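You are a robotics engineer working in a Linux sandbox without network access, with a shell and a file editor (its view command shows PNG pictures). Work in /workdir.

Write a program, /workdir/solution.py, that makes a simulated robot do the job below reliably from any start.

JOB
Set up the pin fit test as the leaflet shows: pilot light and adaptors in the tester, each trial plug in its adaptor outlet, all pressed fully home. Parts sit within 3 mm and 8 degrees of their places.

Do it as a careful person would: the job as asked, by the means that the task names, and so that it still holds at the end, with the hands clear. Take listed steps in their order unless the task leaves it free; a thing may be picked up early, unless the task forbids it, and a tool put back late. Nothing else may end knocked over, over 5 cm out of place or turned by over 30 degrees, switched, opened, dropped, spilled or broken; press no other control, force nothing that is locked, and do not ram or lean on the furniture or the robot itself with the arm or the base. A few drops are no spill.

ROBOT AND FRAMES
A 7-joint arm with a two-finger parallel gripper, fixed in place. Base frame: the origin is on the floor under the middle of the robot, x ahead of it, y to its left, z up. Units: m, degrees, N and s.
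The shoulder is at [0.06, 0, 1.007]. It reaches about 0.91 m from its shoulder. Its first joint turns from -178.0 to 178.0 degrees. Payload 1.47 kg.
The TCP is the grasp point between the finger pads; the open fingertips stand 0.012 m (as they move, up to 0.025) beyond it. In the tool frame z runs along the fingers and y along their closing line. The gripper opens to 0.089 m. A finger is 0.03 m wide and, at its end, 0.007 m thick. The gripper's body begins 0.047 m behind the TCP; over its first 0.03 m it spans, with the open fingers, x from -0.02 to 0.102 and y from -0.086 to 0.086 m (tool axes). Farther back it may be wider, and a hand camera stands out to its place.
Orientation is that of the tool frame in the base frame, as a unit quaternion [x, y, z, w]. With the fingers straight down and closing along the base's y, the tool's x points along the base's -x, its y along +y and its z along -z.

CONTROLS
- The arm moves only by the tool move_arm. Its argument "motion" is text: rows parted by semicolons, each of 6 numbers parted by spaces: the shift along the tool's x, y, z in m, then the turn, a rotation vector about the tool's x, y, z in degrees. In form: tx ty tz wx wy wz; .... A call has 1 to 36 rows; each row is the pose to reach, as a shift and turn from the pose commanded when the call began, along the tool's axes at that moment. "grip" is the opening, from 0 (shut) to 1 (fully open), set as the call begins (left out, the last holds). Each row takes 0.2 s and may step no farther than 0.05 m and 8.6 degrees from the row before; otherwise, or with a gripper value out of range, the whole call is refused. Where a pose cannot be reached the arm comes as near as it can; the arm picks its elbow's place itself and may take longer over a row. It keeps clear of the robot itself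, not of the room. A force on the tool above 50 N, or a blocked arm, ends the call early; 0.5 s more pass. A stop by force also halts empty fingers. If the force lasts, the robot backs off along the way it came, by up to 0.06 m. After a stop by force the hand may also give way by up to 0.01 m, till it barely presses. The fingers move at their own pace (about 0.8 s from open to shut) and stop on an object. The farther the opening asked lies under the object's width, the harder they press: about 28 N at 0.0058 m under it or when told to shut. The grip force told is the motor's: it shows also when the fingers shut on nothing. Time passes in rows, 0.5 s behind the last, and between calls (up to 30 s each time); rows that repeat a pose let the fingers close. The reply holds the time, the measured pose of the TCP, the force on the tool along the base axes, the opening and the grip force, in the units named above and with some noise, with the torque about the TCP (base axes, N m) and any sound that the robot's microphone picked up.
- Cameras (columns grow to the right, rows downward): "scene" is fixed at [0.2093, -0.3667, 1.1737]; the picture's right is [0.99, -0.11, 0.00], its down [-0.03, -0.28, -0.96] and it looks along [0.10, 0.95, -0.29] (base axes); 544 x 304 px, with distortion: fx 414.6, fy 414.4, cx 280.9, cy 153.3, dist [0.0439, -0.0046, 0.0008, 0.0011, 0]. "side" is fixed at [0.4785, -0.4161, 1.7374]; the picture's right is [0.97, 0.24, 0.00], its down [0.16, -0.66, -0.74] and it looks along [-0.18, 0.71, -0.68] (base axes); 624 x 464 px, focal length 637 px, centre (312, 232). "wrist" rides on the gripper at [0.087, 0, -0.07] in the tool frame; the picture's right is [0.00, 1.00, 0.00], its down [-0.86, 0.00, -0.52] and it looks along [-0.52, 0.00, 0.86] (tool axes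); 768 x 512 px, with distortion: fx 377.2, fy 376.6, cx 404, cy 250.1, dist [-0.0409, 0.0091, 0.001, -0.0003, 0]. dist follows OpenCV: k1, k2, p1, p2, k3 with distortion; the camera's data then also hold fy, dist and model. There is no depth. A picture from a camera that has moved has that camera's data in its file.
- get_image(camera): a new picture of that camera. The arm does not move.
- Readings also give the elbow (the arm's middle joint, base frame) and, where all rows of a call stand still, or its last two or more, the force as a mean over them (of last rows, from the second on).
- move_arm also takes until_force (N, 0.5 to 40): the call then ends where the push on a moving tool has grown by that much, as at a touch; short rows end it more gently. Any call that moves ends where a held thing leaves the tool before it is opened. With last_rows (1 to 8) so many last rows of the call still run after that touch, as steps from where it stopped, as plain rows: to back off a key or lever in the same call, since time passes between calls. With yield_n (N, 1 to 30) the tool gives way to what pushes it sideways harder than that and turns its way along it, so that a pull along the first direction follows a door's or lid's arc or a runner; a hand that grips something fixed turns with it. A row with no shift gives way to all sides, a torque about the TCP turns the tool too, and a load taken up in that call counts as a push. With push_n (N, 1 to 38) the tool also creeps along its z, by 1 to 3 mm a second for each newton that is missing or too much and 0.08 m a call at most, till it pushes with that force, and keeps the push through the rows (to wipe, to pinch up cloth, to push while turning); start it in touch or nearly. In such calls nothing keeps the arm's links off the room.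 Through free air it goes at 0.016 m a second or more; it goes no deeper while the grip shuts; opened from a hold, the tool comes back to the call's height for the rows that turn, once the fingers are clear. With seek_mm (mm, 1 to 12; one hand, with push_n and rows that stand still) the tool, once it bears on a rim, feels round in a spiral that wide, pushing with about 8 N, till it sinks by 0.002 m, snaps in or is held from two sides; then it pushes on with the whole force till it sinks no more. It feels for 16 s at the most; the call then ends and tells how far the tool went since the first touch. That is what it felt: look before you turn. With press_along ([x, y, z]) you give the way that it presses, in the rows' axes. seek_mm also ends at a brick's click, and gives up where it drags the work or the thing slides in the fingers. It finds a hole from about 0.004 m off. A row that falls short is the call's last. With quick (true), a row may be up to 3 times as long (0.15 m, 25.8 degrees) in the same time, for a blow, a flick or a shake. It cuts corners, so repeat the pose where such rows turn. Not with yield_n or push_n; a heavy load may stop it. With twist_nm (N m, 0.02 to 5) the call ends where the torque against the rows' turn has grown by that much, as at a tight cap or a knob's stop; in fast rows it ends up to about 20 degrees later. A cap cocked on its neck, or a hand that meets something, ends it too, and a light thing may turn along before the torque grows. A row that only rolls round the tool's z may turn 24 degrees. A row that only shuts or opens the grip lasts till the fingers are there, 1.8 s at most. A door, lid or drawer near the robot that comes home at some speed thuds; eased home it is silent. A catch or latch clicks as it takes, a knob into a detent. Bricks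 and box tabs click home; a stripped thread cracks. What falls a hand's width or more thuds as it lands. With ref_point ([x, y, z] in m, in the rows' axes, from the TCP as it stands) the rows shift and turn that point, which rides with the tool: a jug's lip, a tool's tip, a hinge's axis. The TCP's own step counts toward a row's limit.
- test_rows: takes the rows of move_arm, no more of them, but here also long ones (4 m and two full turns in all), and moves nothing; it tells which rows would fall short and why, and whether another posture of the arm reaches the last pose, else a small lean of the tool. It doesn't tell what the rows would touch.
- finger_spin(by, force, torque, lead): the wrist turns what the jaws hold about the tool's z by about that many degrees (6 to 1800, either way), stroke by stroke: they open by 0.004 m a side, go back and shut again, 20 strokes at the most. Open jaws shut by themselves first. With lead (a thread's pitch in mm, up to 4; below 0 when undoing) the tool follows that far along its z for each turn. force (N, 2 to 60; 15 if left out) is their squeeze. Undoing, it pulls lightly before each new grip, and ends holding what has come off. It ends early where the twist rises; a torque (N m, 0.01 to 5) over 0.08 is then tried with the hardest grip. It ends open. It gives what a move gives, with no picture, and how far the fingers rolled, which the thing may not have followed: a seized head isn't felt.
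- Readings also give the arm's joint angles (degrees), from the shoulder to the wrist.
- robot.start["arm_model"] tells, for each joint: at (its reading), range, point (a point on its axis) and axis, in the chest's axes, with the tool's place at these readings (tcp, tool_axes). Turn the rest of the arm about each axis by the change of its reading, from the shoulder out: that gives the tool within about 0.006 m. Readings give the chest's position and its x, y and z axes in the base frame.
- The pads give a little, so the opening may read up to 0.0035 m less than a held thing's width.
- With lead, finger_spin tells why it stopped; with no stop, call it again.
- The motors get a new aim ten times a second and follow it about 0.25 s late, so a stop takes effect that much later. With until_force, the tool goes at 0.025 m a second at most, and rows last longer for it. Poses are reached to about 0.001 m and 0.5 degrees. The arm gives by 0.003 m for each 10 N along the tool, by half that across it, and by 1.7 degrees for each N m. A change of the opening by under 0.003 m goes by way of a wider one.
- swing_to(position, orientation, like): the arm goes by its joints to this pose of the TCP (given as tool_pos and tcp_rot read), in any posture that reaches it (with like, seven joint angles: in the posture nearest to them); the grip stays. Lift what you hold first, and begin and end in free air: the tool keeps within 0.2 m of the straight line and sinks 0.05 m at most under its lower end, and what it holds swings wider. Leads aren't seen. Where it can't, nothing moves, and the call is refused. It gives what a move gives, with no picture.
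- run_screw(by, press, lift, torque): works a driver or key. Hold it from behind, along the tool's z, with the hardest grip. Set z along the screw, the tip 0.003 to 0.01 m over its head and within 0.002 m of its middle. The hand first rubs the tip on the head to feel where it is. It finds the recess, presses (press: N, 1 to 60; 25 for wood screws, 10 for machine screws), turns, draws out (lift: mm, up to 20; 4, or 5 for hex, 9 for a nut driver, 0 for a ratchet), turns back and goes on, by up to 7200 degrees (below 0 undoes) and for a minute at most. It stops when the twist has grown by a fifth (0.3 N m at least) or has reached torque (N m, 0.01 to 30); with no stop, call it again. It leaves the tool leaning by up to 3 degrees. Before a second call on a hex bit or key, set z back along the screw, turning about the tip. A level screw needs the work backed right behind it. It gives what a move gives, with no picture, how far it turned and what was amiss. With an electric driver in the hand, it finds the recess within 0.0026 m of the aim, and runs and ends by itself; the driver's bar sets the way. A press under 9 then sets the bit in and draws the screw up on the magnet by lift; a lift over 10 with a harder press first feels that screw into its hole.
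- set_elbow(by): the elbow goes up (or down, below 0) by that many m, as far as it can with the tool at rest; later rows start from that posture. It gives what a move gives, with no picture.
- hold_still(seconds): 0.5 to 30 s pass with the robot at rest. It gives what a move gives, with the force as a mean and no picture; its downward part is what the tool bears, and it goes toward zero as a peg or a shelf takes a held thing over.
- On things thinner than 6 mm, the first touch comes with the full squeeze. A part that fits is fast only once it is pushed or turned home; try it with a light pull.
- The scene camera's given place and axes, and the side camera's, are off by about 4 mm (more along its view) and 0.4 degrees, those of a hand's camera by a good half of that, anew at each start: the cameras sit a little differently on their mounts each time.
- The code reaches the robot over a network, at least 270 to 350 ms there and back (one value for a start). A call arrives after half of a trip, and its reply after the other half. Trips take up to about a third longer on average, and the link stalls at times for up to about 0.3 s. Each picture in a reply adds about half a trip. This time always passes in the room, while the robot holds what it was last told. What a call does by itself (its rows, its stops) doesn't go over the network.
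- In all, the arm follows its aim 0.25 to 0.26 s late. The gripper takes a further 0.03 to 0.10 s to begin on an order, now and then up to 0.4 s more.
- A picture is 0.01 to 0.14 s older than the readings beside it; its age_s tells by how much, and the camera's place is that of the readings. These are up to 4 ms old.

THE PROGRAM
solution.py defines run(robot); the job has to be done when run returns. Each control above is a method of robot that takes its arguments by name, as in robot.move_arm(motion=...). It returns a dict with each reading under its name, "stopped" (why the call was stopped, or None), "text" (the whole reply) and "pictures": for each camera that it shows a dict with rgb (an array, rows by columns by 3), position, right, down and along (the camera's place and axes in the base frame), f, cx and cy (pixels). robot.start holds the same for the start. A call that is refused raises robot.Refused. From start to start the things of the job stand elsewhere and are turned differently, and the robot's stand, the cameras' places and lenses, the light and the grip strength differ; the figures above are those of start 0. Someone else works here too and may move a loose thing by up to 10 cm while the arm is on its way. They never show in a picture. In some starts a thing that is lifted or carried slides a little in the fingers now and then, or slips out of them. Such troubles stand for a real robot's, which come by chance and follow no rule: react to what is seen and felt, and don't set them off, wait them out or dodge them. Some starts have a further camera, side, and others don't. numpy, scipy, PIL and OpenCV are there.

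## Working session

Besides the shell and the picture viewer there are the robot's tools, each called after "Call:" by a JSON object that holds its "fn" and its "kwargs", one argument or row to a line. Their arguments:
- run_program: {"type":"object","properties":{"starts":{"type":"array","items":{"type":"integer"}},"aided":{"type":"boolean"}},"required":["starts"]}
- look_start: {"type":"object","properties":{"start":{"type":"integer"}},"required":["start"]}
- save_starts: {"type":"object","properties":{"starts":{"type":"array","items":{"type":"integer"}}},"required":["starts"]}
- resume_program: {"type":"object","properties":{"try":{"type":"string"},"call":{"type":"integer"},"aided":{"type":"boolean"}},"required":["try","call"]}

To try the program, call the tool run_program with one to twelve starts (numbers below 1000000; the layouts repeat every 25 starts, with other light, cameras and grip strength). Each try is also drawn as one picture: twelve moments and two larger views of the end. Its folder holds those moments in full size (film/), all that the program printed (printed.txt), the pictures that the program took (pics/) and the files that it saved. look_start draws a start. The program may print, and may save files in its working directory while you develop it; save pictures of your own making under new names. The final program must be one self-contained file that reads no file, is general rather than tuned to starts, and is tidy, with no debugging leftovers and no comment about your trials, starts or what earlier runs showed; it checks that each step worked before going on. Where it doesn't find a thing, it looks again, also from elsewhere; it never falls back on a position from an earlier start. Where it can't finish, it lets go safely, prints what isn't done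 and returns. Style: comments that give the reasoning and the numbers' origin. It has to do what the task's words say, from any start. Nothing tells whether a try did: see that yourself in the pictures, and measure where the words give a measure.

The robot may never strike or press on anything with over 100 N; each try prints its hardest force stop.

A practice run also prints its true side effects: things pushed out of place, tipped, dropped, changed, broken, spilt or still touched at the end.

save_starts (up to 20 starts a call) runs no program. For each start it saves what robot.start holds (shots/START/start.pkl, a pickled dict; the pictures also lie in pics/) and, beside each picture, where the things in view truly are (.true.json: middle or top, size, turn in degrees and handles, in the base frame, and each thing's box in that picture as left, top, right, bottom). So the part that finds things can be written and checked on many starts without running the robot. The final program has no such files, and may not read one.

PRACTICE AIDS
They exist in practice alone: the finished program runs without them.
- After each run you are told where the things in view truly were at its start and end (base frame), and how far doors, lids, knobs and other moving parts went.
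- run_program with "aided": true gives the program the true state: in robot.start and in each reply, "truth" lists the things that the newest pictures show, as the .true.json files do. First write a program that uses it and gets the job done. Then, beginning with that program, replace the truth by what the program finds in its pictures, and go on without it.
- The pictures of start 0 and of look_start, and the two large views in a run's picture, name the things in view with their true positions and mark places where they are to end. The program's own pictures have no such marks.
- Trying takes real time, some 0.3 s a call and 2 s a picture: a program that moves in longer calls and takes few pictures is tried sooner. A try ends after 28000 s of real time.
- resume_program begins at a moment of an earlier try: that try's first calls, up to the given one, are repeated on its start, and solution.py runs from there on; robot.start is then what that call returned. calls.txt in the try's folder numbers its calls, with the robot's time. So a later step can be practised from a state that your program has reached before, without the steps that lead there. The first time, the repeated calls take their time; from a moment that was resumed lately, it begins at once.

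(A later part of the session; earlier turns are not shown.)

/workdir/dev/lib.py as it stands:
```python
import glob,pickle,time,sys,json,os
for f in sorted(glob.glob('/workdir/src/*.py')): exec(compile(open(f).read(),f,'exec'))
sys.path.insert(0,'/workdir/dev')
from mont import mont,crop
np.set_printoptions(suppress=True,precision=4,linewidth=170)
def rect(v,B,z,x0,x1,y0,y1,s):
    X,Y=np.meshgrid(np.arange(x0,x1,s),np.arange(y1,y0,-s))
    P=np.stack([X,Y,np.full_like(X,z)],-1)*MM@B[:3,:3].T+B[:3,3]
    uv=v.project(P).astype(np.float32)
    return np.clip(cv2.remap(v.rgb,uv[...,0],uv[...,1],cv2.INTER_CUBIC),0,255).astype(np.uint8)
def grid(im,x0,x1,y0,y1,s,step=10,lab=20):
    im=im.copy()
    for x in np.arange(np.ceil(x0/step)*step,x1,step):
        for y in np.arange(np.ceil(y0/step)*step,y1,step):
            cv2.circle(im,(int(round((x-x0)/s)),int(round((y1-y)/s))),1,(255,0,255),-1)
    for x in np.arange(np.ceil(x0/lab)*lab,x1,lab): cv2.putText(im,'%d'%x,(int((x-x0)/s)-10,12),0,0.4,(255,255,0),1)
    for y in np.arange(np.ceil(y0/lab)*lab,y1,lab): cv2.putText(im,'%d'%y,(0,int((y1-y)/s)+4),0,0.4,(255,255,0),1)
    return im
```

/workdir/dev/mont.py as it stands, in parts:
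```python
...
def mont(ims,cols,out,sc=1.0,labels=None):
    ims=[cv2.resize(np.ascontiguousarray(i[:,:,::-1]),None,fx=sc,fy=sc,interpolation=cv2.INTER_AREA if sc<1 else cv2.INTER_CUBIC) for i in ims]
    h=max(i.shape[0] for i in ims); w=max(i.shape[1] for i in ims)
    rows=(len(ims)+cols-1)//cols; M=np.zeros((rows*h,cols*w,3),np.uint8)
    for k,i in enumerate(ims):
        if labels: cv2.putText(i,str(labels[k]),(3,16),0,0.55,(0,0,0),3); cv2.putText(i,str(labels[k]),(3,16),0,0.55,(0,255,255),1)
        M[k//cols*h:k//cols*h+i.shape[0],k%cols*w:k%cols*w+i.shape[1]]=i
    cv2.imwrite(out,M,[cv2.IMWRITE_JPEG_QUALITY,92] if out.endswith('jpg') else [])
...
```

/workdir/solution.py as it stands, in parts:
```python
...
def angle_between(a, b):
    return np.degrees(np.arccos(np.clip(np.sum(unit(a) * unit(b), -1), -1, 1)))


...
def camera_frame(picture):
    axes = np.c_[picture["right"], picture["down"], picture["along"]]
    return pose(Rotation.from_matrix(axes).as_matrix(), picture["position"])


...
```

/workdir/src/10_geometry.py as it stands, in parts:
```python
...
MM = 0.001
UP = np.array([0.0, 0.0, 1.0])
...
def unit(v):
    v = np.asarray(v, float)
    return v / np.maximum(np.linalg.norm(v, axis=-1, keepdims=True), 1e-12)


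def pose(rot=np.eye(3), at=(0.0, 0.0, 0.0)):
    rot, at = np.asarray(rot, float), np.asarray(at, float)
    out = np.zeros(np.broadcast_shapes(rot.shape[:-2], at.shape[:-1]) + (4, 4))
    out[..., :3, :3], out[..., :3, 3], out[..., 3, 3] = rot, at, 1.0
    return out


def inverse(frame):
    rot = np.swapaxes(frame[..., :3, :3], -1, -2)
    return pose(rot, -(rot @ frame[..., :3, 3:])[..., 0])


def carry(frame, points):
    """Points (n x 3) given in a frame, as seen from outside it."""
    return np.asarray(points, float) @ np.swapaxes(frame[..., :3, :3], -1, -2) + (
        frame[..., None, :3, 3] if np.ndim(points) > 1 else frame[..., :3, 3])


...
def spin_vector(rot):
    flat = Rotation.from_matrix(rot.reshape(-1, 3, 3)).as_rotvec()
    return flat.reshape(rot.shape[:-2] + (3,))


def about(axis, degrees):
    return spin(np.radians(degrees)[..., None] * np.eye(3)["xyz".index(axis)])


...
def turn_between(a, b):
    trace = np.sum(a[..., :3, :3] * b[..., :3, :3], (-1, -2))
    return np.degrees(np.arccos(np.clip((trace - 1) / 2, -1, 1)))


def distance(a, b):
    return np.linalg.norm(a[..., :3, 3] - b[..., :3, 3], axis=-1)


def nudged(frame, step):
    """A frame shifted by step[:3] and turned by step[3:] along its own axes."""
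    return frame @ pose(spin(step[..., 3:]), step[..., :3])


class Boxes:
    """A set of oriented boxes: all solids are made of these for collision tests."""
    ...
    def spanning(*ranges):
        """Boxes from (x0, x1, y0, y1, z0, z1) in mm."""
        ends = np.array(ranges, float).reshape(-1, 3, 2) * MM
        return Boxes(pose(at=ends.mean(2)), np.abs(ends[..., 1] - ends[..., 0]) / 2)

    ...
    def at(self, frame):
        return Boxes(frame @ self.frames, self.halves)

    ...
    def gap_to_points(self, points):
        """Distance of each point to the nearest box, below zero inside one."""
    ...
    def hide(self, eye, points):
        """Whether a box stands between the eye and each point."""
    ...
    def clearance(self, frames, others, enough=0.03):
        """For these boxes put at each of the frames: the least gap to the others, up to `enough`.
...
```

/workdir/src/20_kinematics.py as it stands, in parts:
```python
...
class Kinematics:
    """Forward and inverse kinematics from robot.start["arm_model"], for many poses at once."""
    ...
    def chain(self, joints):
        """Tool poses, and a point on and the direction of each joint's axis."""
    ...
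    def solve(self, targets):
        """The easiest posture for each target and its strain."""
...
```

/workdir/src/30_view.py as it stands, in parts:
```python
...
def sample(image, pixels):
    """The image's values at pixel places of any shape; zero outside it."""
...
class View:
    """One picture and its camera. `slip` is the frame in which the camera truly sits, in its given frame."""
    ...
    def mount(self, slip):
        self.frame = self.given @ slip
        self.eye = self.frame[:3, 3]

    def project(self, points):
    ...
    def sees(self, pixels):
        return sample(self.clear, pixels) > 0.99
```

View /workdir/v/a.jpg

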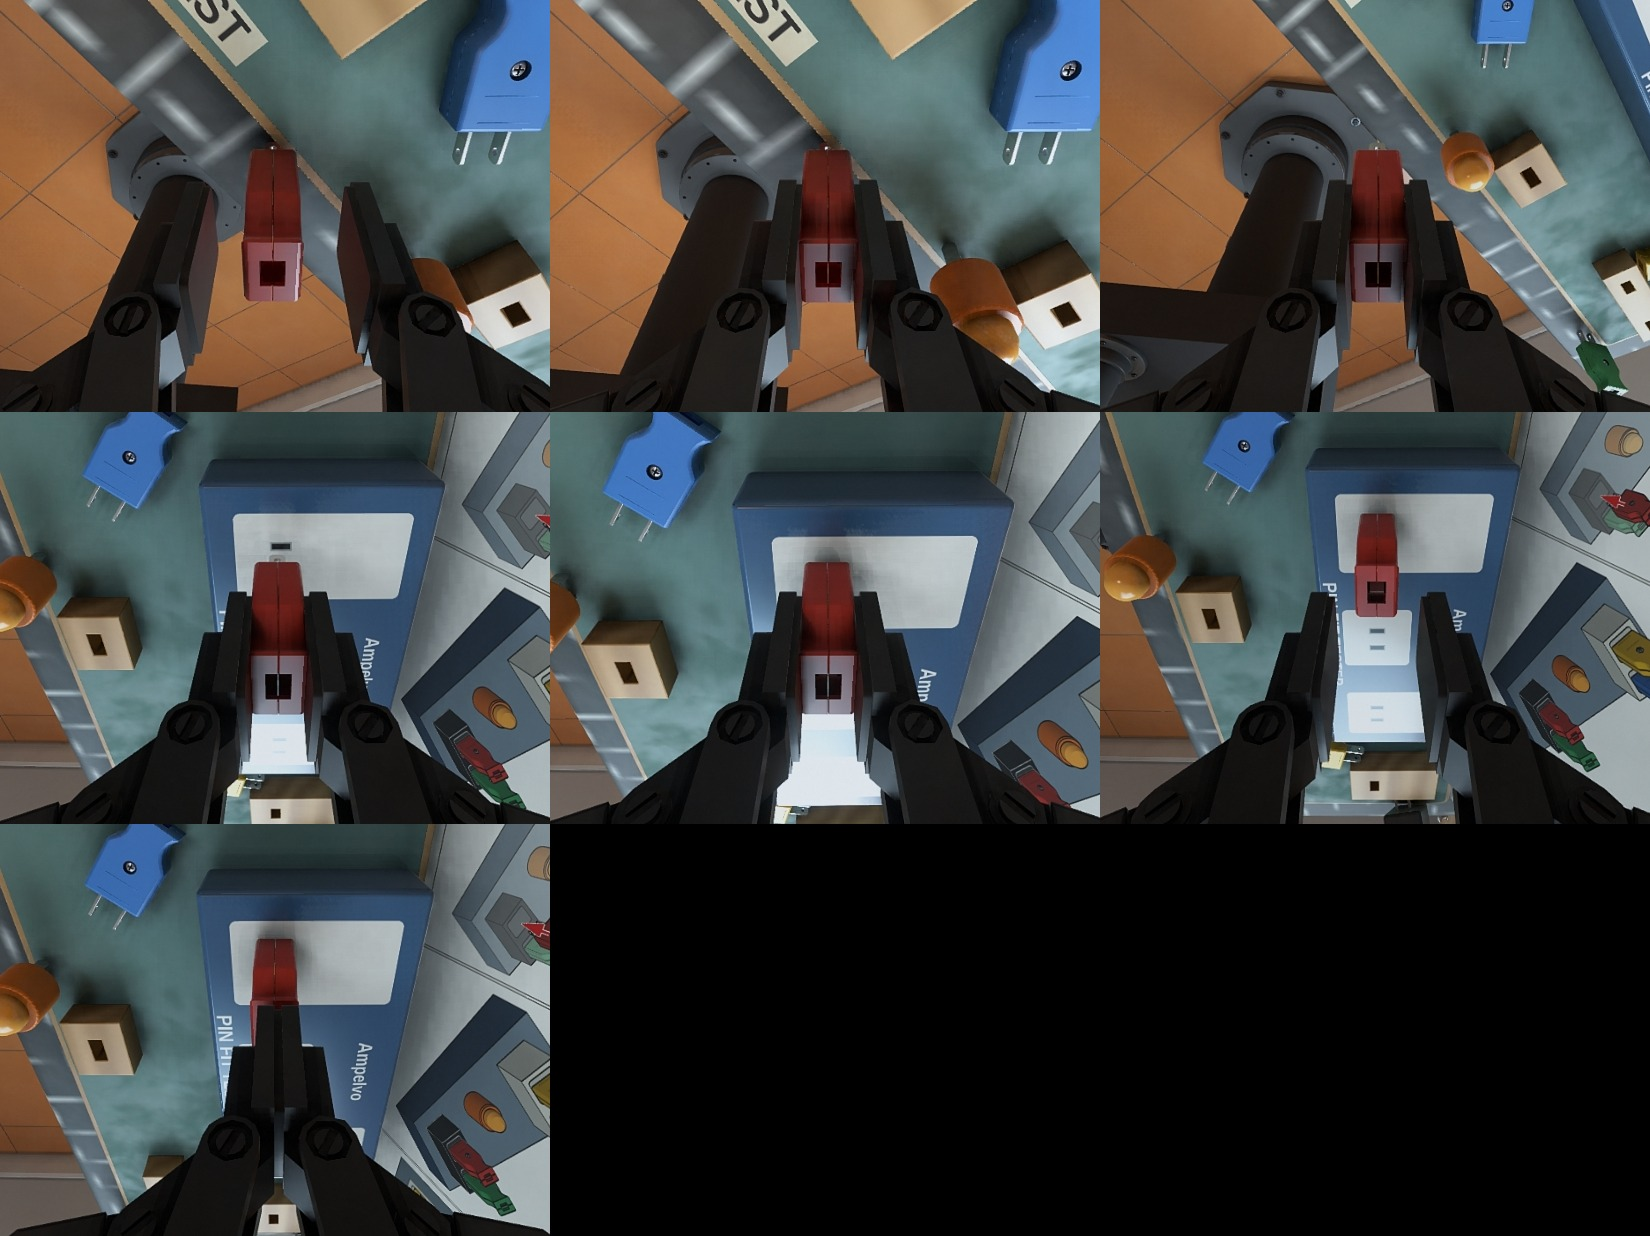

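```bash
cd /workdir; cat > src/25_kit.py <<'E'
# ---------------------------------------------------------------- the hand and the kit, in mm

FULL_GAP = 88.9 * MM


def fingertip(gap):
    """How far the fingertips stand beyond the TCP: they swing on 55 mm links, from 12 mm (open) to 25 mm."""
    lean = 35.5 * MM - (FULL_GAP - gap) / 2
    return np.sqrt((55 * MM) ** 2 - lean ** 2) - 30 * MM


def mirrored(*ranges):
    return [(x0, x1, side * y0, side * y1, z0, z1) for x0, x1, y0, y1, z0, z1 in ranges for side in (-1, 1)]


def fingers(gap, closing_to=None):
    """The fingers in the tool's frame; with `closing_to`, all that they sweep on the way to that gap."""
    inner, outer = (closing_to or gap) / 2 / MM, gap / 2 / MM
    tip, back = fingertip(closing_to or gap) / MM, fingertip(gap) / MM
    return Boxes.spanning(*mirrored((-15, 15, inner, outer + 8.5, back - 42, tip),         # pad
                                    (-11, 11, inner + 7, outer + 15, back - 45, tip - 12),  # its back plate
                                    (-20, 20, inner + 1, outer + 20, -60, tip - 39)))       # its joint


def palm(gap):
    """The rest of the hand: outer links, body, wrist, and the camera on its stalk."""
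    half, tip = gap / 2 / MM, fingertip(gap) / MM
    return Boxes.spanning(*mirrored((-10, 10, half + 10, half + 31, -60, tip - 47),
                                    (-10, 10, half + 10, min(half + 50, 87), -95, tip - 57)),
                          (-24, 24, -53, 53, -77, -47), (-39, 39, -53, 53, -150, -77), (-46, 46, -46, 46, -300, -150),
                          (68, 108, -17, 17, -105, -61), (30, 90, -7, 7, -133, -90))


# The kit's frame: origin in the middle of the tester's top, x to the right as one reads the
# leaflet, y towards the leaflet, z up. Tester, rests and leaflet stand on or against the work board.
TABLE_Z, BOARD_Z, REST_Z = -48.3, -36.3, -18.3
RESTS = [(-214, -166, -41, 35), (166, 214, -41, 35), (-247, -137, -119, -91), (128, 238, -119, -91), (-20, 20, -137, -103)]
REST_HOLES = [(-190, -20), (190, -20), (-225, -105), (-160, -105), (150, -105), (215, -105), (0, -120)]
PLATES = [(-87, -45, -37, 35), (-21, 21, -37, 1), (45, 87, -37, 35)]  # white, on the tester's top
OUTLET_Y, OUTLET_STEP, PIN_HALF_SPAN = -18, 66, 6.35
GROUND = Boxes.spanning((-1500, 1500, -260, 900, -200, TABLE_Z), (-260, 260, -155, 55, -60, BOARD_Z),
                        (-100, 100, -48, 48, -40, 0), *[(*rest, -40, REST_Z) for rest in RESTS])
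LEAFLET = Boxes.spanning((-168, 255, -4, 308, -6, 1)).at(pose(about("x", 60), np.array([0, 52, TABLE_Z]) * MM))
# The hand stays in front of the leaflet's back and near the board: what stands farther off isn't known.
FENCE = Boxes.spanning((500, 900, -260, 900, -200, 500), (-1500, 900, 290, 900, -200, 500))
# Until the parts are found, any of them may stand anywhere, 70 mm tall at the most.
ANY_PARTS = Boxes.spanning((-1500, 1500, -260, 900, -200, BOARD_Z + 70))


E
cat > src/40_arm.py <<'E'
# ---------------------------------------------------------------- moving

class Trouble(Exception):
    """A step did not work out; the caller looks again and plans anew."""


class Arm:
    """Sends the moves and keeps track of the commanded pose."""

    def __init__(self, robot):
        self.robot, self.kin = robot, Kinematics(robot.start)
        self.read(robot.start)
        self.aim, self.heard = self.tool, ""

    def read(self, reply):
        self.reply = reply
        self.tool = pose(Rotation.from_quat(reply["tcp_rot"]).as_matrix(), reply["tool_pos"])
        self.joints, self.gap = np.array(reply["joint angles"]), reply["finger_gap"]
        self.force = np.array(reply.get("mean force", reply["force"]))

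    def rows(self, steps, **options):
        """One call of move_arm; steps are (shift, turn in radians) from the commanded pose."""
        text = "; ".join(" ".join(f"{x:.5f}" for x in np.r_[step[:3], np.degrees(step[3:])]) for step in steps)
        self.read(self.robot.move_arm(motion=text, **options))
        self.heard += str(self.reply.get("heard", ""))
        early = bool(self.reply["stopped"]) or "out of reach" in self.reply["text"]
        # A call that ended early, or that moved by force, leaves the command about where the tool is.
        self.aim = self.tool if early or "push_n" in options or "yield_n" in options else nudged(self.aim, steps[-1])
        return not early

    def line(self, target, stride=0.03, **options):
        """Go straight to a pose; tells whether the move ran to its end."""
        change = inverse(self.aim) @ target
        whole = np.r_[change[:3, 3], spin_vector(change[:3, :3])]
        count = int(np.clip(np.ceil(max(np.linalg.norm(whole[:3]) / stride, np.linalg.norm(whole[3:]) / 0.12)), 1, 36))
        return self.rows([whole * (i + 1) / count for i in range(count)], **options)

    def wait(self, count=2, **options):
        return self.rows([np.zeros(6)] * count, **options)

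    def open_to(self, gap):
        self.wait(1, grip=float(np.clip(gap / FULL_GAP, 0, 1)))

    def settle(self, target, within=0.5 * MM, **options):
        """The joints stick, and leave the tool up to 3 mm off: add what is missing till it is there."""
        for _ in range(6):
            if distance(self.tool, target) < within and turn_between(self.tool, target) < 0.4:
                break
            if not self.line(self.aim @ inverse(self.tool) @ target, **options):
                return False
        return True

    def room(self, joints, hand, obstacles):
        """For postures: how near the hand, or the forearm (65 mm round its axis), comes to the obstacles."""
        tool, points, _ = self.kin.chain(joints)
        forearm = points[:, 3, None] + np.linspace(0, 1, 6)[:, None] * (points[:, 5] - points[:, 3])[:, None]
        return np.minimum(hand.clearance(tool, obstacles), obstacles.gap_to_points(forearm).min(1) - 0.065)

    def route(self, goal, hand, obstacles):
        """Postures to pass on the way to the goal: none if the joints can go straight, else raised ones."""
        ends = self.room(np.array([self.joints, goal]), hand, obstacles)
        share = np.linspace(0, 1, 13)[:, None]
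        for lift, bend in ((0, 0), (7, 0), (14, 0), (22, 0), (22, 15), (32, 15), (45, 25)):
            raised = np.array([0, -lift, 0, bend, 0, lift - bend, 0])
            for shares in ([()] if lift == 0 else [(0.5,), (0.0, 1.0)]):
                stops = [self.joints] + [self.joints + s * (goal - self.joints) + raised for s in shares] + [goal]
                path = np.concatenate([a + share * (b - a) for a, b in zip(stops, stops[1:])])
                fine = np.concatenate([np.linspace(a, b, int(np.abs(b - a).max() // 2) + 2) for a, b in zip(path, path[1:])])
                # Near either end the way may be as tight as that end is; elsewhere 20 mm are kept.
                tool = self.kin.chain(fine)[0]
                need = np.minimum(0.02, np.minimum(ends[0] + 0.2 * distance(tool, tool[0]),
                                                   ends[1] + 0.2 * distance(tool, tool[-1])) - 4 * MM)
                inside = (fine > self.kin.range[:, 0]).all() and (fine < self.kin.range[:, 1]).all()
                if inside and (self.room(fine, hand, obstacles) > need).all():
                    return stops[1:]
        return None

    def travel(self, target, goal, hand, obstacles):
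        """Go through free air to a pose, in the given posture."""
        stops = self.route(goal, hand, obstacles)
        if stops is None:
            raise Trouble("no free way for the arm")
        for stop in stops:
            start = self.joints
            # Short legs keep each swing well inside the bounds under which it is refused.
            tool = self.kin.chain(np.linspace(start, stop, 9))[0][:, :3, 3]
            bow = np.linalg.norm(tool - np.linspace(tool[0], tool[-1], 9), axis=1).max()
            for joints in np.linspace(start, stop, int(np.sqrt(bow / 0.045)) + 2)[1:]:
                last = stop is stops[-1] and np.allclose(joints, goal)
                self.swing(target if last else self.kin.chain(joints[None])[0][0], joints)

    def swing(self, target, joints):
        try:
            self.read(self.robot.swing_to(position=target[:3, 3].tolist(), like=joints.tolist(),
                                          orientation=Rotation.from_matrix(target[:3, :3]).as_quat().tolist()))
        except self.robot.Refused as refusal:
            raise Trouble(f"swing refused: {refusal}") from refusal
        self.aim = self.tool if self.reply["stopped"] else target
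        if self.reply["stopped"]:
            raise Trouble(f"swing stopped: {self.reply['stopped']}")


E
cat > src/50_tester.py <<'E'
# ---------------------------------------------------------------- finding the tester

def plane_picture(view, frame, xs, ys):
    """The view as it falls on the xy plane of a frame, and where that is seen."""
    grid = np.stack([*np.meshgrid(xs, ys), np.zeros((len(ys), len(xs)))], -1)
    pixels = view.project(grid @ frame[:3, :3].T + frame[:3, 3])
    return sample(view.rgb, pixels), view.sees(pixels)


def spot_tester(view):
    """Match the tester's top (white plates on blue) at a table's height, at every turn: (score, rough frame)."""
    cell, height = 5 * MM, 0.8
    xs, ys = np.arange(-0.9, 1.0, cell), np.arange(-1.0, 1.0, cell)
    rgb, seen = plane_picture(view, pose(at=(0, 0, height)), xs, ys)
    red, green, blue = np.moveaxis(rgb, -1, 0)
    level = rgb.sum(-1) + 30
    is_blue = np.clip(((blue - red) / level - 0.06) / 0.08, 0, 1) * np.clip((blue - green) / level / 0.04, 0, 1) * seen
    is_white = np.clip(1.5 - np.ptp(rgb, axis=-1) / level / 0.08, 0, 1) * np.clip(level / 150 - 1, 0, 1) * seen
    image = (is_blue - is_white).astype(np.float32)
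    span = np.arange(-23, 24) * cell / MM
    best = (0.0, None)
    for yaw in range(0, 360, 5):
        x, y, _ = np.moveaxis(np.stack([*np.meshgrid(span, span), np.zeros((47, 47))], -1) @ about("z", yaw), -1, 0)
        plates = np.any([(x > x0) & (x < x1) & (y > y0) & (y < y1) for x0, x1, y0, y1 in PLATES], 0)
        body = (np.abs(x) < 100) & (np.abs(y) < 48) & ~plates
        score = cv2.filter2D(image, -1, (body / body.sum() - plates / plates.sum()).astype(np.float32) / 2)
        row, column = np.unravel_index(score.argmax(), score.shape)
        if score[row, column] > best[0]:
            best = (float(score[row, column]), pose(about("z", yaw), (xs[column], ys[row], height)))
    return best


def outline(rectangles, z, spacing, corner):
    """Points along rectangles (mm), clear of their round corners, and the outward direction at each."""
    points, outward = [], []
    for x0, x1, y0, y1 in rectangles:
        for x in np.linspace(x0 + corner, x1 - corner, max(1, round((x1 - x0) / spacing))):
            points += [(x, y0, z), (x, y1, z)]
            outward += [(0, -1, 0), (0, 1, 0)]
        for y in np.linspace(y0 + corner, y1 - corner, max(1, round((y1 - y0) / spacing))):
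            points += [(x0, y, z), (x1, y, z)]
            outward += [(-1, 0, 0), (1, 0, 0)]
    return np.array(points) * MM, np.array(outward, float)


def across(view, points, tangents, outward):
    """Pixels of points on an edge, and the edge's outward normal in the picture."""
    pixels = view.project(points)
    along = unit(view.project(points + 1e-4 * tangents) - pixels)
    normal = np.stack([-along[..., 1], along[..., 0]], -1)
    side = np.sum((view.project(points + 1e-4 * outward) - pixels) * normal, -1, keepdims=True)
    return pixels, np.where(side < 0, -normal, normal)


def peak(strength, places):
    """Place and height of each row's highest value, between the samples by a parabola."""
    k = strength[..., 1:-1].argmax(-1)[..., None] + 1
    a, b, c = (np.take_along_axis(strength, k + i, -1)[..., 0] for i in (-1, 0, 1))
    shift = np.clip(0.5 * (a - c) / np.minimum(a - 2 * b + c, -1e-9), -1, 1)
    return places[k[..., 0]] + shift * (places[1] - places[0]), b


PLATE_EDGES = outline(PLATES, 0, 4, 5)


def plate_edges(view, kit, reach, hiders):
    """Where the plates' edges are found in a view: (which were, their pixels, their normals)."""
    points, outward = carry(kit, PLATE_EDGES[0]), PLATE_EDGES[1] @ kit[:3, :3].T
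    pixels, normal = across(view, points, np.cross(outward, UP), outward)
    places = np.arange(-reach - 1, reach + 1.1, 0.5)
    profile = sample(view.rgb, pixels[:, None] + places[:, None] * normal[:, None])[..., 0]
    offset, fall = peak(-2 * ndimage.gaussian_filter1d(profile, 1.5, order=1), places)
    found = pixels + offset[:, None] * normal
    inside, outside = sample(view.rgb, found - 2.5 * normal), sample(view.rgb, found + 2.5 * normal)
    good = ((fall > 10) & (outside[:, 2] > 1.1 * outside[:, 0]) & (inside[:, 0] > 0.7 * inside[:, 2])
            & view.sees(found - 4 * normal) & view.sees(found + 4 * normal) & ~hiders.hide(view.eye, points))
    return good, found, normal


def fit_tester(views, kit, slip, reaches=(14, 8, 4, 2, 2), free_camera=True, hiders=Boxes()):
    """Fit the kit's frame, and with it the camera's seat on the hand, to the plates' edges.

    Returns both and the count of edge points that fit within a pixel."""
    # Priors: the kit stands level; the camera is off by some 3 mm and 0.3 degrees.
    stiff = np.r_[1, 1, 1, 1e4, 1e4, 1, [100 if free_camera else 1e6] * 3, [60 if free_camera else 1e6] * 3]
    start, state, fitting = slip, np.zeros(12), 0

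    def misses(state, marks):
        frame, out = nudged(kit, state[:6]), []
        for view, (good, found, normal) in zip(views, marks):
            view.mount(nudged(start, state[6:]))
            out.append(np.sum((view.project(carry(frame, PLATE_EDGES[0])) - found) * normal, 1)[good])
        return np.concatenate(out)

    for reach in reaches:
        for view in views:
            view.mount(nudged(start, state[6:]))
        marks = [plate_edges(view, nudged(kit, state[:6]), reach, hiders) for view in views]
        for _ in range(3):
            miss = misses(state, marks)
            slope = np.stack([(misses(state + 1e-5 * step, marks) - miss) / 1e-5 for step in np.eye(12)], 1)
            weight = 1 / (1 + (miss / (0.2 * reach)) ** 2)
            state = state - np.linalg.solve(slope.T @ (weight[:, None] * slope) + np.diag(stiff ** 2),
                                            slope.T @ (weight * miss) + stiff ** 2 * state)
        fitting = int(np.sum(np.abs(misses(state, marks)) < 1))
    return nudged(kit, state[:6]), nudged(start, state[6:]), fitting


E
cat > /tmp/t.py <<'E'
exec(open('/workdir/dev/lib.py').read())
for s in range(30):
    d=pickle.load(open(f'shots/{s}/start.pkl','rb'))
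    T={t['name']:t for f in glob.glob(f'shots/{s}/pics/*.true.json') for t in json.load(open(f))['things']}
    t=T.get('pin fit tester'); out=[]; t0=time.time()
    for c,p in d['pictures'].items():
        sc,F=spot_tester(View(p)); out.append('%s %.2f (%.3f %.3f %4d)'%(c,sc,F[0,3],F[1,3],np.degrees(np.arctan2(F[1,0],F[0,0]))))
    print(s,*out,t and t['centre'][:2],'%.1f'%(time.time()-t0))
E
python3 /tmp/t.py
```

```text
0 scene 0.48 (0.355 0.595  -40) wrist 0.86 (0.345 0.580  -45) side 0.81 (0.350 0.590  -45) [0.352, 0.579] 12.9
1 scene 0.62 (0.600 0.260  -45) wrist 0.51 (0.595 0.260  -45) side 0.80 (0.595 0.250  -45) None 13.2
2 scene 0.75 (0.485 0.525  -45) wrist 0.80 (0.495 0.510  -45) side 0.80 (0.490 0.510  -45) [0.493, 0.508] 11.6
3 scene 0.66 (0.480 0.515  -45) wrist 0.72 (0.490 0.500  -45) side 0.85 (0.490 0.505  -45) [0.493, 0.508] 10.4
4 scene 0.58 (0.530 0.480  -45) wrist 0.71 (0.520 0.475  -45) side 0.80 (0.530 0.475  -45) None 11.5
5 scene 0.75 (0.470 0.550  -45) wrist 0.57 (0.455 0.545  -45) side 0.75 (0.460 0.535  -45) [0.458, 0.543] 9.9
6 scene 0.36 (0.475 0.545  -45) wrist 0.72 (0.455 0.540  -45) side 0.71 (0.450 0.540  -45) None 9.3
7 scene 0.43 (0.340 0.610    5) wrist 0.71 (0.340 0.610    0) side 0.78 (0.345 0.605    0) [0.34, 0.608] 9.7
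8 scene 0.79 (0.455 0.405  -45) wrist 0.29 (0.560 0.320  150) side 0.76 (0.460 0.400  -45) None 10.1
9 scene 0.69 (0.370 0.535  -45) wrist 0.79 (0.390 0.540  -45) side 0.81 (0.385 0.550  -45) [0.387, 0.543] 10.2
10 scene 0.58 (0.420 0.510  -45) wrist 0.62 (0.425 0.505  -45) side 0.79 (0.420 0.505  -45) [0.423, 0.508] 10.4
11 scene 0.83 (0.375 0.555  -45) wrist 0.77 (0.380 0.540  -45) side 0.82 (0.385 0.540  -45) None 12.6
12 scene 0.73 (0.455 0.475  -45) wrist 0.54 (0.455 0.470  -45) side 0.72 (0.460 0.470  -45) [0.458, 0.473] 12.2
13 scene 0.57 (0.415 0.450  -45) wrist 0.72 (0.420 0.440  -45) side 0.75 (0.425 0.440  -45) [0.423, 0.437] 11.5
14 scene 0.44 (0.500 0.505  -45) wrist 0.75 (0.495 0.510  -45) side 0.80 (0.490 0.505  -45) [0.493, 0.508] 11.4
15 scene 0.62 (0.450 0.415  -45) wrist 0.79 (0.460 0.400  -45) side 0.70 (0.450 0.400  -45) [0.458, 0.402] 12.1
16 scene 0.50 (0.445 0.475  -45) wrist 0.78 (0.455 0.470  -45) side 0.77 (0.450 0.470  -45) [0.458, 0.473] 10.7
17 scene 0.72 (0.420 0.440  -45) wrist 0.35 (0.520 0.355  145) side 0.80 (0.425 0.440  -45) [0.423, 0.437] 10.8
18 scene 0.60 (0.415 0.500  -45) wrist 0.76 (0.425 0.505  -45) side 0.74 (0.420 0.515  -45) [0.423, 0.508] 10.4
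19 scene 0.47 (0.495 0.425  -40) wrist 0.25 (0.530 0.360  180) side 0.73 (0.495 0.440  -45) [0.493, 0.437] 9.3
20 scene 0.86 (0.455 0.540  -45) wrist 0.61 (0.455 0.540  -45) side 0.80 (0.455 0.540  -45) None 9.8
21 scene 0.62 (0.465 0.410  -45) wrist 0.75 (0.455 0.395  -45) side 0.86 (0.455 0.400  -45) [0.458, 0.402] 9.2
22 scene 0.71 (0.420 0.430  -45) wrist 0.81 (0.420 0.440  -45) side 0.84 (0.425 0.440  -45) [0.423, 0.437] 9.3
23 scene 0.59 (0.380 0.615  -45) wrist 0.66 (0.385 0.615  -45) side 0.76 (0.390 0.610  -45) None 9.3
24 scene 0.68 (0.385 0.550  -45) wrist 0.67 (0.385 0.540  -45) side 0.79 (0.400 0.540  -45) [0.387, 0.543] 11.0
25 scene 0.63 (0.355 0.595  -45) wrist 0.53 (0.350 0.575  -45) side 0.83 (0.355 0.575  -45) [0.352, 0.579] 10.4
26 scene 0.46 (0.615 0.255  -45) wrist 0.62 (0.595 0.260  -45) side 0.86 (0.595 0.265  -45) [0.6, 0.26] 12.0
27 scene 0.53 (0.490 0.520  -45) wrist 0.76 (0.500 0.510  -45) side 0.81 (0.495 0.510  -45) None 12.2
28 scene 0.39 (0.485 0.505  -50) wrist 0.71 (0.485 0.505  -45) side 0.83 (0.495 0.510  -45) None 9.7
29 scene 0.67 (0.520 0.475  -45) wrist 0.28 (0.570 0.350   29) side 0.81 (0.525 0.470  -45) None 9.5
```

```bash
cd /workdir; python3 - <<'E'
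s=open('src/50_tester.py').read()
a=s.index("    span = np.arange(-23, 24)"); b=s.index("def outline")
s=s[:a]+'''    # Only the few places where much blue and white lie together are tried.
    lure = cv2.blur(is_blue, (25, 25)) * np.sqrt(np.abs(cv2.blur(is_white, (13, 13))))
    padded, span = np.pad(image, 40), np.arange(-23, 24) * cell / MM
    best = (0.0, None)
    for _ in range(4):
        row, column = np.unravel_index(lure.argmax(), lure.shape)
        lure[max(row - 14, 0):row + 15, max(column - 14, 0):column + 15] = 0
        # The tester faces the robot, give or take a quarter turn.
        facing = np.degrees(np.arctan2(ys[row], xs[column])) - 90
        for yaw in facing + np.arange(-85, 86, 5):
            turned = np.stack(np.meshgrid(span, span), -1) @ about("z", yaw)[:2, :2]
            x, y = turned[..., 0], turned[..., 1]
            plates = np.any([(x > x0) & (x < x1) & (y > y0) & (y < y1) for x0, x1, y0, y1 in PLATES], 0)
            body = (np.abs(x) < 100) & (np.abs(y) < 48) & ~plates
            pattern = (body / body.sum() - plates / plates.sum()).astype(np.float32) / 2
            score = cv2.matchTemplate(padded[row:row + 81, column:column + 81], pattern, cv2.TM_CCORR)
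            down, right = np.unravel_index(score.argmax(), score.shape)
            if score[down, right] > best[0]:
                place = (xs[column] + (right - 17) * cell, ys[row] + (down - 17) * cell, height)
                best = (float(score[down, right]), pose(about("z", yaw), place))
    return best


'''+s[b:]
open('src/50_tester.py','w').write(s)
E
python3 /tmp/t.py | awk 'NR%4==1'
cat > src/70_eye.py <<'E'
# ---------------------------------------------------------------- looking

DOWNWARD = np.diag([-1.0, 1.0, -1.0])


def leaning(leans, headings, rolls):
    """Tool orientations: pointing down, rolled about its z, then leant towards each heading."""
    tips = [(0, 0)] + [(lean, heading) for lean in leans for heading in headings]
    return np.array([about("z", heading) @ about("y", -lean) @ about("z", roll) @ DOWNWARD
                     for lean, heading in tips for roll in rolls])


def bearing(heading, rise):
    return about("z", heading) @ about("y", -rise) @ [1.0, 0.0, 0.0]


class Eye:
    """The hand's camera: where to put it, and pictures with its seat on the hand corrected."""

    TURNS = leaning((15, 30, 45), range(0, 360, 30), range(0, 360, 30))
    # Things are looked at 12 degrees off the picture's middle, where the fingers never cover them.
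    RAY = np.array([-np.sin(np.radians(19)), 0, np.cos(np.radians(19))])

    def __init__(self, arm):
        self.arm, self.slip = arm, np.eye(4)
        self.seat = inverse(arm.tool) @ camera_frame(arm.robot.start["pictures"]["wrist"])

    def view_of(self, picture, gap):
        # The tool's pose is taken from the picture's own data, which have more digits than the readings.
        view = View(picture, camera_frame(picture) @ inverse(self.seat), gap)
        view.mount(self.slip)
        hand = fingers(gap) + Boxes(palm(gap).frames[:4], palm(gap).halves[:4])
        for corners in view.project(hand.at(view.tool).corners()).reshape(-1, 8, 2):
            cv2.fillConvexPoly(view.clear, cv2.convexHull(np.round(corners).astype(np.int32)), 0)
        return view

    def snap(self):
        # The arm creeps on for some tenths of a second, and a picture is older than its readings.
        self.arm.wait(1)
        return self.view_of(self.arm.robot.get_image(camera="wrist")["pictures"]["wrist"], self.arm.gap)

    def look(self, target, span, dislike, obstacles, hiders):
        """Take a picture of a point from `span` away; dislike(directions from the point) rates the choices."""
        towards = -self.TURNS @ self.RAY
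        eyes = target + span * towards
        tools = pose(self.TURNS, eyes - self.TURNS @ self.seat[:3, 3])
        hand = fingers(self.arm.gap) + palm(self.arm.gap)
        cost = dislike(towards) + 3 * hiders.hide(target, eyes)
        free = np.nonzero(hand.clearance(tools, obstacles) > 0.012)[0]
        free = free[np.argsort(cost[free])[:160]]
        joints, strain = self.arm.kin.solve(tools[free])
        cost = cost[free] + 0.6 * strain + np.abs(joints - self.arm.joints).max(1) / 250
        for i in np.argsort(cost)[:6]:
            if np.isfinite(cost[i]) and self.arm.room(joints[i:i + 1], hand, obstacles)[0] > 0.012:
                try:
                    self.arm.travel(tools[free[i]], joints[i], hand, obstacles)
                    return self.snap()
                except Trouble as trouble:
                    print(f"trying another viewpoint: {trouble}")
        return None


E
cat > dev/collect.py <<'E'
import pickle, time
SURVEY=[((0,-18),-90,55,0.24),((0,-18),180,55,0.24),((-280,-70),-135,55,0.28),((-280,-70),90,75,0.28),((-230,-80),-30,55,0.28),
        ((0,-120),90,70,0.26),((0,-18),0,55,0.24),((210,-80),-150,55,0.28),((250,-70),100,70,0.28),((250,-70),-45,55,0.28)]
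def run(robot):
    arm=Arm(robot); eye=Eye(arm); log=[]; last={}
    gi=robot.get_image
    def get_image(**k):
        r=gi(**k); last['r']=r; return r
    robot.get_image=get_image
    truth={t['name']:t for t in robot.start['truth']}
    def keep(tag,v):
        if v is None: print('no view',tag); return
        r=last['r']; truth.update({t['name']:t for t in r['truth']})
        log.append(dict(tag=tag,pic=r['pictures']['wrist'],gap=v.gap,truth=r['truth'],q=arm.joints,time=arm.reply['time']))
    t0=time.time()
    score,kit=max((spot_tester(View(p)) for p in robot.start['pictures'].values()),key=lambda f:f[0])
    views=[]
    for k,(xy,h,e,span) in enumerate(SURVEY):
        obs=(GROUND+LEAFLET+FENCE+ANY_PARTS).at(kit)
        wish=kit[:3,:3]@bearing(h,e)
        v=eye.look(carry(kit,np.r_[xy,-20]*MM),span if k else 0.3,lambda d:angle_between(d,wish)/12,obs,LEAFLET.at(kit)); keep('survey',v)
        if v is None: continue
        views.append(v)
        if k==0:
            score,kit=spot_tester(v); kit,_,n=fit_tester([v],kit,eye.slip,free_camera=False)
    kit,eye.slip,n=fit_tester(views,kit,eye.slip)
    print('kit',kit[:3,3].round(4),n,'seat',(eye.seat@eye.slip)[:3,3].round(4),'%.0f'%(time.time()-t0))
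    obs=(GROUND+LEAFLET+FENCE+ANY_PARTS).at(kit)
    names=[n for n in truth if any(k in n for k in ('trial','adaptor','pilot'))]
    for n in sorted(names,key=lambda n:-carry(inverse(kit),truth[n]['centre'])[0]):
        got=[]
        for k in range(3):
            c=np.array(truth[n]['centre'])
            def dislike(d):
                rise=np.degrees(np.arcsin(d[:,2])); cost=np.abs(rise-(32 if 'pilot' in n else 45))/12
                for g in got: cost=cost+np.maximum(0,80-angle_between(d,g))/15
                return cost
            v=eye.look(c,0.19,dislike,obs,(GROUND+LEAFLET).at(kit)); keep(n,v)
            if v is not None: got.append(unit(v.eye-c))
    for l in log: l['pic']['rgb']=cv2.imencode('.png',l['pic']['rgb'])[1]
    pickle.dump(dict(log=log,kit=kit,slip=eye.slip,seat=eye.seat,start={k:v for k,v in robot.start.items() if k!='pictures'}),open('log.pkl','wb'))
    print('real %.0f'%(time.time()-t0))
E
cat src/*.py dev/collect.py > solution.py
```

```text
0 scene 0.49 (0.355 0.595  -43) wrist 0.83 (0.345 0.580  -46) side 0.80 (0.350 0.590  -45) [0.352, 0.579] 2.1
4 scene 0.58 (0.530 0.480  -43) wrist 0.71 (0.520 0.475  -43) side 0.82 (0.530 0.475  -45) None 2.2
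8 scene 0.79 (0.455 0.405  -46) wrist 0.26 (0.460 0.400  -45) side 0.77 (0.460 0.400  -44) None 1.9
12 scene 0.74 (0.455 0.475  -44) wrist 0.56 (0.455 0.470  -44) side 0.73 (0.460 0.470  -45) [0.458, 0.473] 1.8
16 scene 0.52 (0.445 0.475  -43) wrist 0.80 (0.455 0.470  -44) side 0.78 (0.450 0.470  -45) [0.458, 0.473] 1.9
20 scene 0.88 (0.455 0.540  -44) wrist 0.62 (0.455 0.540  -43) side 0.82 (0.455 0.540  -45) None 2.3
24 scene 0.69 (0.385 0.550  -43) wrist 0.68 (0.385 0.540  -45) side 0.80 (0.400 0.540  -45) [0.387, 0.543] 1.8
28 scene 0.39 (0.485 0.505  -47) wrist 0.72 (0.485 0.505  -43) side 0.84 (0.495 0.510  -45) None 2.0
```

Call:
{"fn": "run_program", "kwargs": {
  "starts": [3],
  "aided": true
}}

```text
start 3: the program ran to its end; ended at 164 s after 110 calls; force stops 0; side effects: none; picture: runs/008_start3/film.png
truly, at the start (base frame, m): orange pilot light middle [0.344, 0.427, 0.774], turned -26.0 degrees; white twin adaptor middle [0.438, 0.36, 0.773], turned 125.0 degrees; black twin adaptor middle [0.564, 0.212, 0.772], turned 140.0 degrees; blue trial plug middle [0.392, 0.711, 0.764], turned 151.0 degrees; green trial plug middle [0.365, 0.508, 0.77], turned 90.0 degrees; yellow trial plug middle [0.66, 0.301, 0.768], turned 40.0 degrees; red trial plug middle [0.263, 0.653, 0.767], turned -70.0 degrees; pin fit test work board middle [0.459, 0.474, 0.765], turned -45.0 degrees; pin fit tester middle [0.493, 0.508, 0.78], turned -45.0 degrees
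truly, at the end (base frame, m): orange pilot light middle [0.344, 0.427, 0.774], turned -26.0 degrees; white twin adaptor middle [0.438, 0.36, 0.773], turned 125.0 degrees; black twin adaptor middle [0.564, 0.212, 0.772], turned 140.0 degrees; blue trial plug middle [0.392, 0.711, 0.764], turned 151.0 degrees; green trial plug middle [0.365, 0.508, 0.77], turned 90.0 degrees; yellow trial plug middle [0.66, 0.301, 0.768], turned 40.0 degrees; red trial plug middle [0.263, 0.653, 0.767], turned -70.0 degrees; blue fuse pack middle [0.199, 0.751, 0.759], turned -45.0 degrees; pink plug pack middle [0.15, 0.702, 0.759], turned -45.0 degrees; yellow clip pack middle [0.249, 0.801, 0.759], turned -45.0 degrees; white sample box inner wall middle [0.146, 0.804, 0.751], turned to 0.0 degrees (shut 90.0, open 0.0); white sample box wall top middle [0.128, 0.822, 0.751], turned to -0.0 degrees (shut 90.0, open 0.0); pin fit tester middle [0.493, 0.508, 0.78], turned -45.0 degrees; pin fit test work board middle [0.459, 0.474, 0.765], turned -45.0 degrees; white sample box front wall middle [0.111, 0.839, 0.751], turned to -0.0 degrees (shut 90.0, open 0.0); white sample box left front ear middle [0.046, 0.772, 0.751], turned to -0.0 degrees (shut 90.0, open 0.0)
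truly, parts that move: white sample box inner wall turns from 90 (shut) to 0 (open) degrees: 0 at the start, 0 to 0 on the way, 0 at the end; white sample box wall top turns from 90 (shut) to 0 (open) degrees: -0 at the start, -0 to -0 on the way, -0 at the end; white sample box left front ear turns from 90 (shut) to 0 (open) degrees: -0 at the start, -0 to -0 on the way, -0 at the end; white sample box front wall turns from 90 (shut) to 0 (open) degrees: -0 at the start, -0 to -0 on the way, -0 at the end; white sample box right front ear turns from 90 (shut) to 0 (open) degrees: -0 at the start, -0 to -0 on the way, -0 at the end; white sample box left side turns from 90 (shut) to 0 (open) degrees: -0 at the start, -0 to -0 on the way, -0 at the end; red wire root turns from -90 (shut) to 90 (open) degrees: -0 at the start, -0 to -0 on the way, -0 at the end
kit [0.495  0.5077 0.7985] 983 seat [ 0.0852 -0.0032 -0.0734] 56
real 191
```

```bash
cd /workdir; du -sh runs/008_start3; cat >> dev/lib.py <<'E'
def load(path):
    D=pickle.load(open(path,'rb'))
    class Fake: pass
    e=Eye.__new__(Eye); e.seat=D['seat']; e.slip=D['slip']
    for l in D['log']:
        l['pic']['rgb']=cv2.imdecode(l['pic']['rgb'],1); l['view']=e.view_of(l['pic'],l['gap'])
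    D['eye']=e
    return D
E
python3 - <<'E'
exec(open('/workdir/dev/lib.py').read())
D=load('runs/008_start3/log.pkl'); L=D['log']
for l in L[:12]: print(l['q'],l['time'])
mont([(l['pic']['rgb']*(0.6+0.4*l['view'].clear[...,None])).astype(np.uint8) for l in L[:12]],4,'v/a.jpg',0.55)
E
```

```text
38M	runs/008_start3
[  50.8   10.    -2.6  106.4    4.5   48.9 -164.3] 4.9
[ 57.9  36.3  -0.4  73.6 -15.8  70.4 -56.9] 10.6
[ 82.9  42.3   1.5  58.5 -16.5  78.1 -92.6] 15.7
[ 65.1  45.5  -0.7  52.9  15.8  80.6 -28.1] 19.8
[ 67.7  15.5  -1.  102.4   8.3  48.5 121.9] 25.6
[ 60.1  25.4  -0.3  86.3 -13.4  76.2  64. ] 29.6
[41.6 31.9  0.4 81.2 16.2 64.5 65.1] 33.0
[ 57.8  17.6  -0.7 111.1 -52.7  61.8 147.8] 37.4
[ 36.   34.8   0.3  69.7 -15.4  77.8  39.6] 42.4
[ 17.5  22.9  -0.6  89.7  16.4  64.  100.1] 46.5
[15.9 35.9  0.1 87.2 36.2 53.9 84.8] 50.4
[ 38.3  50.9   1.8  60.2 -31.9  76.8 -70.9] 57.3
```

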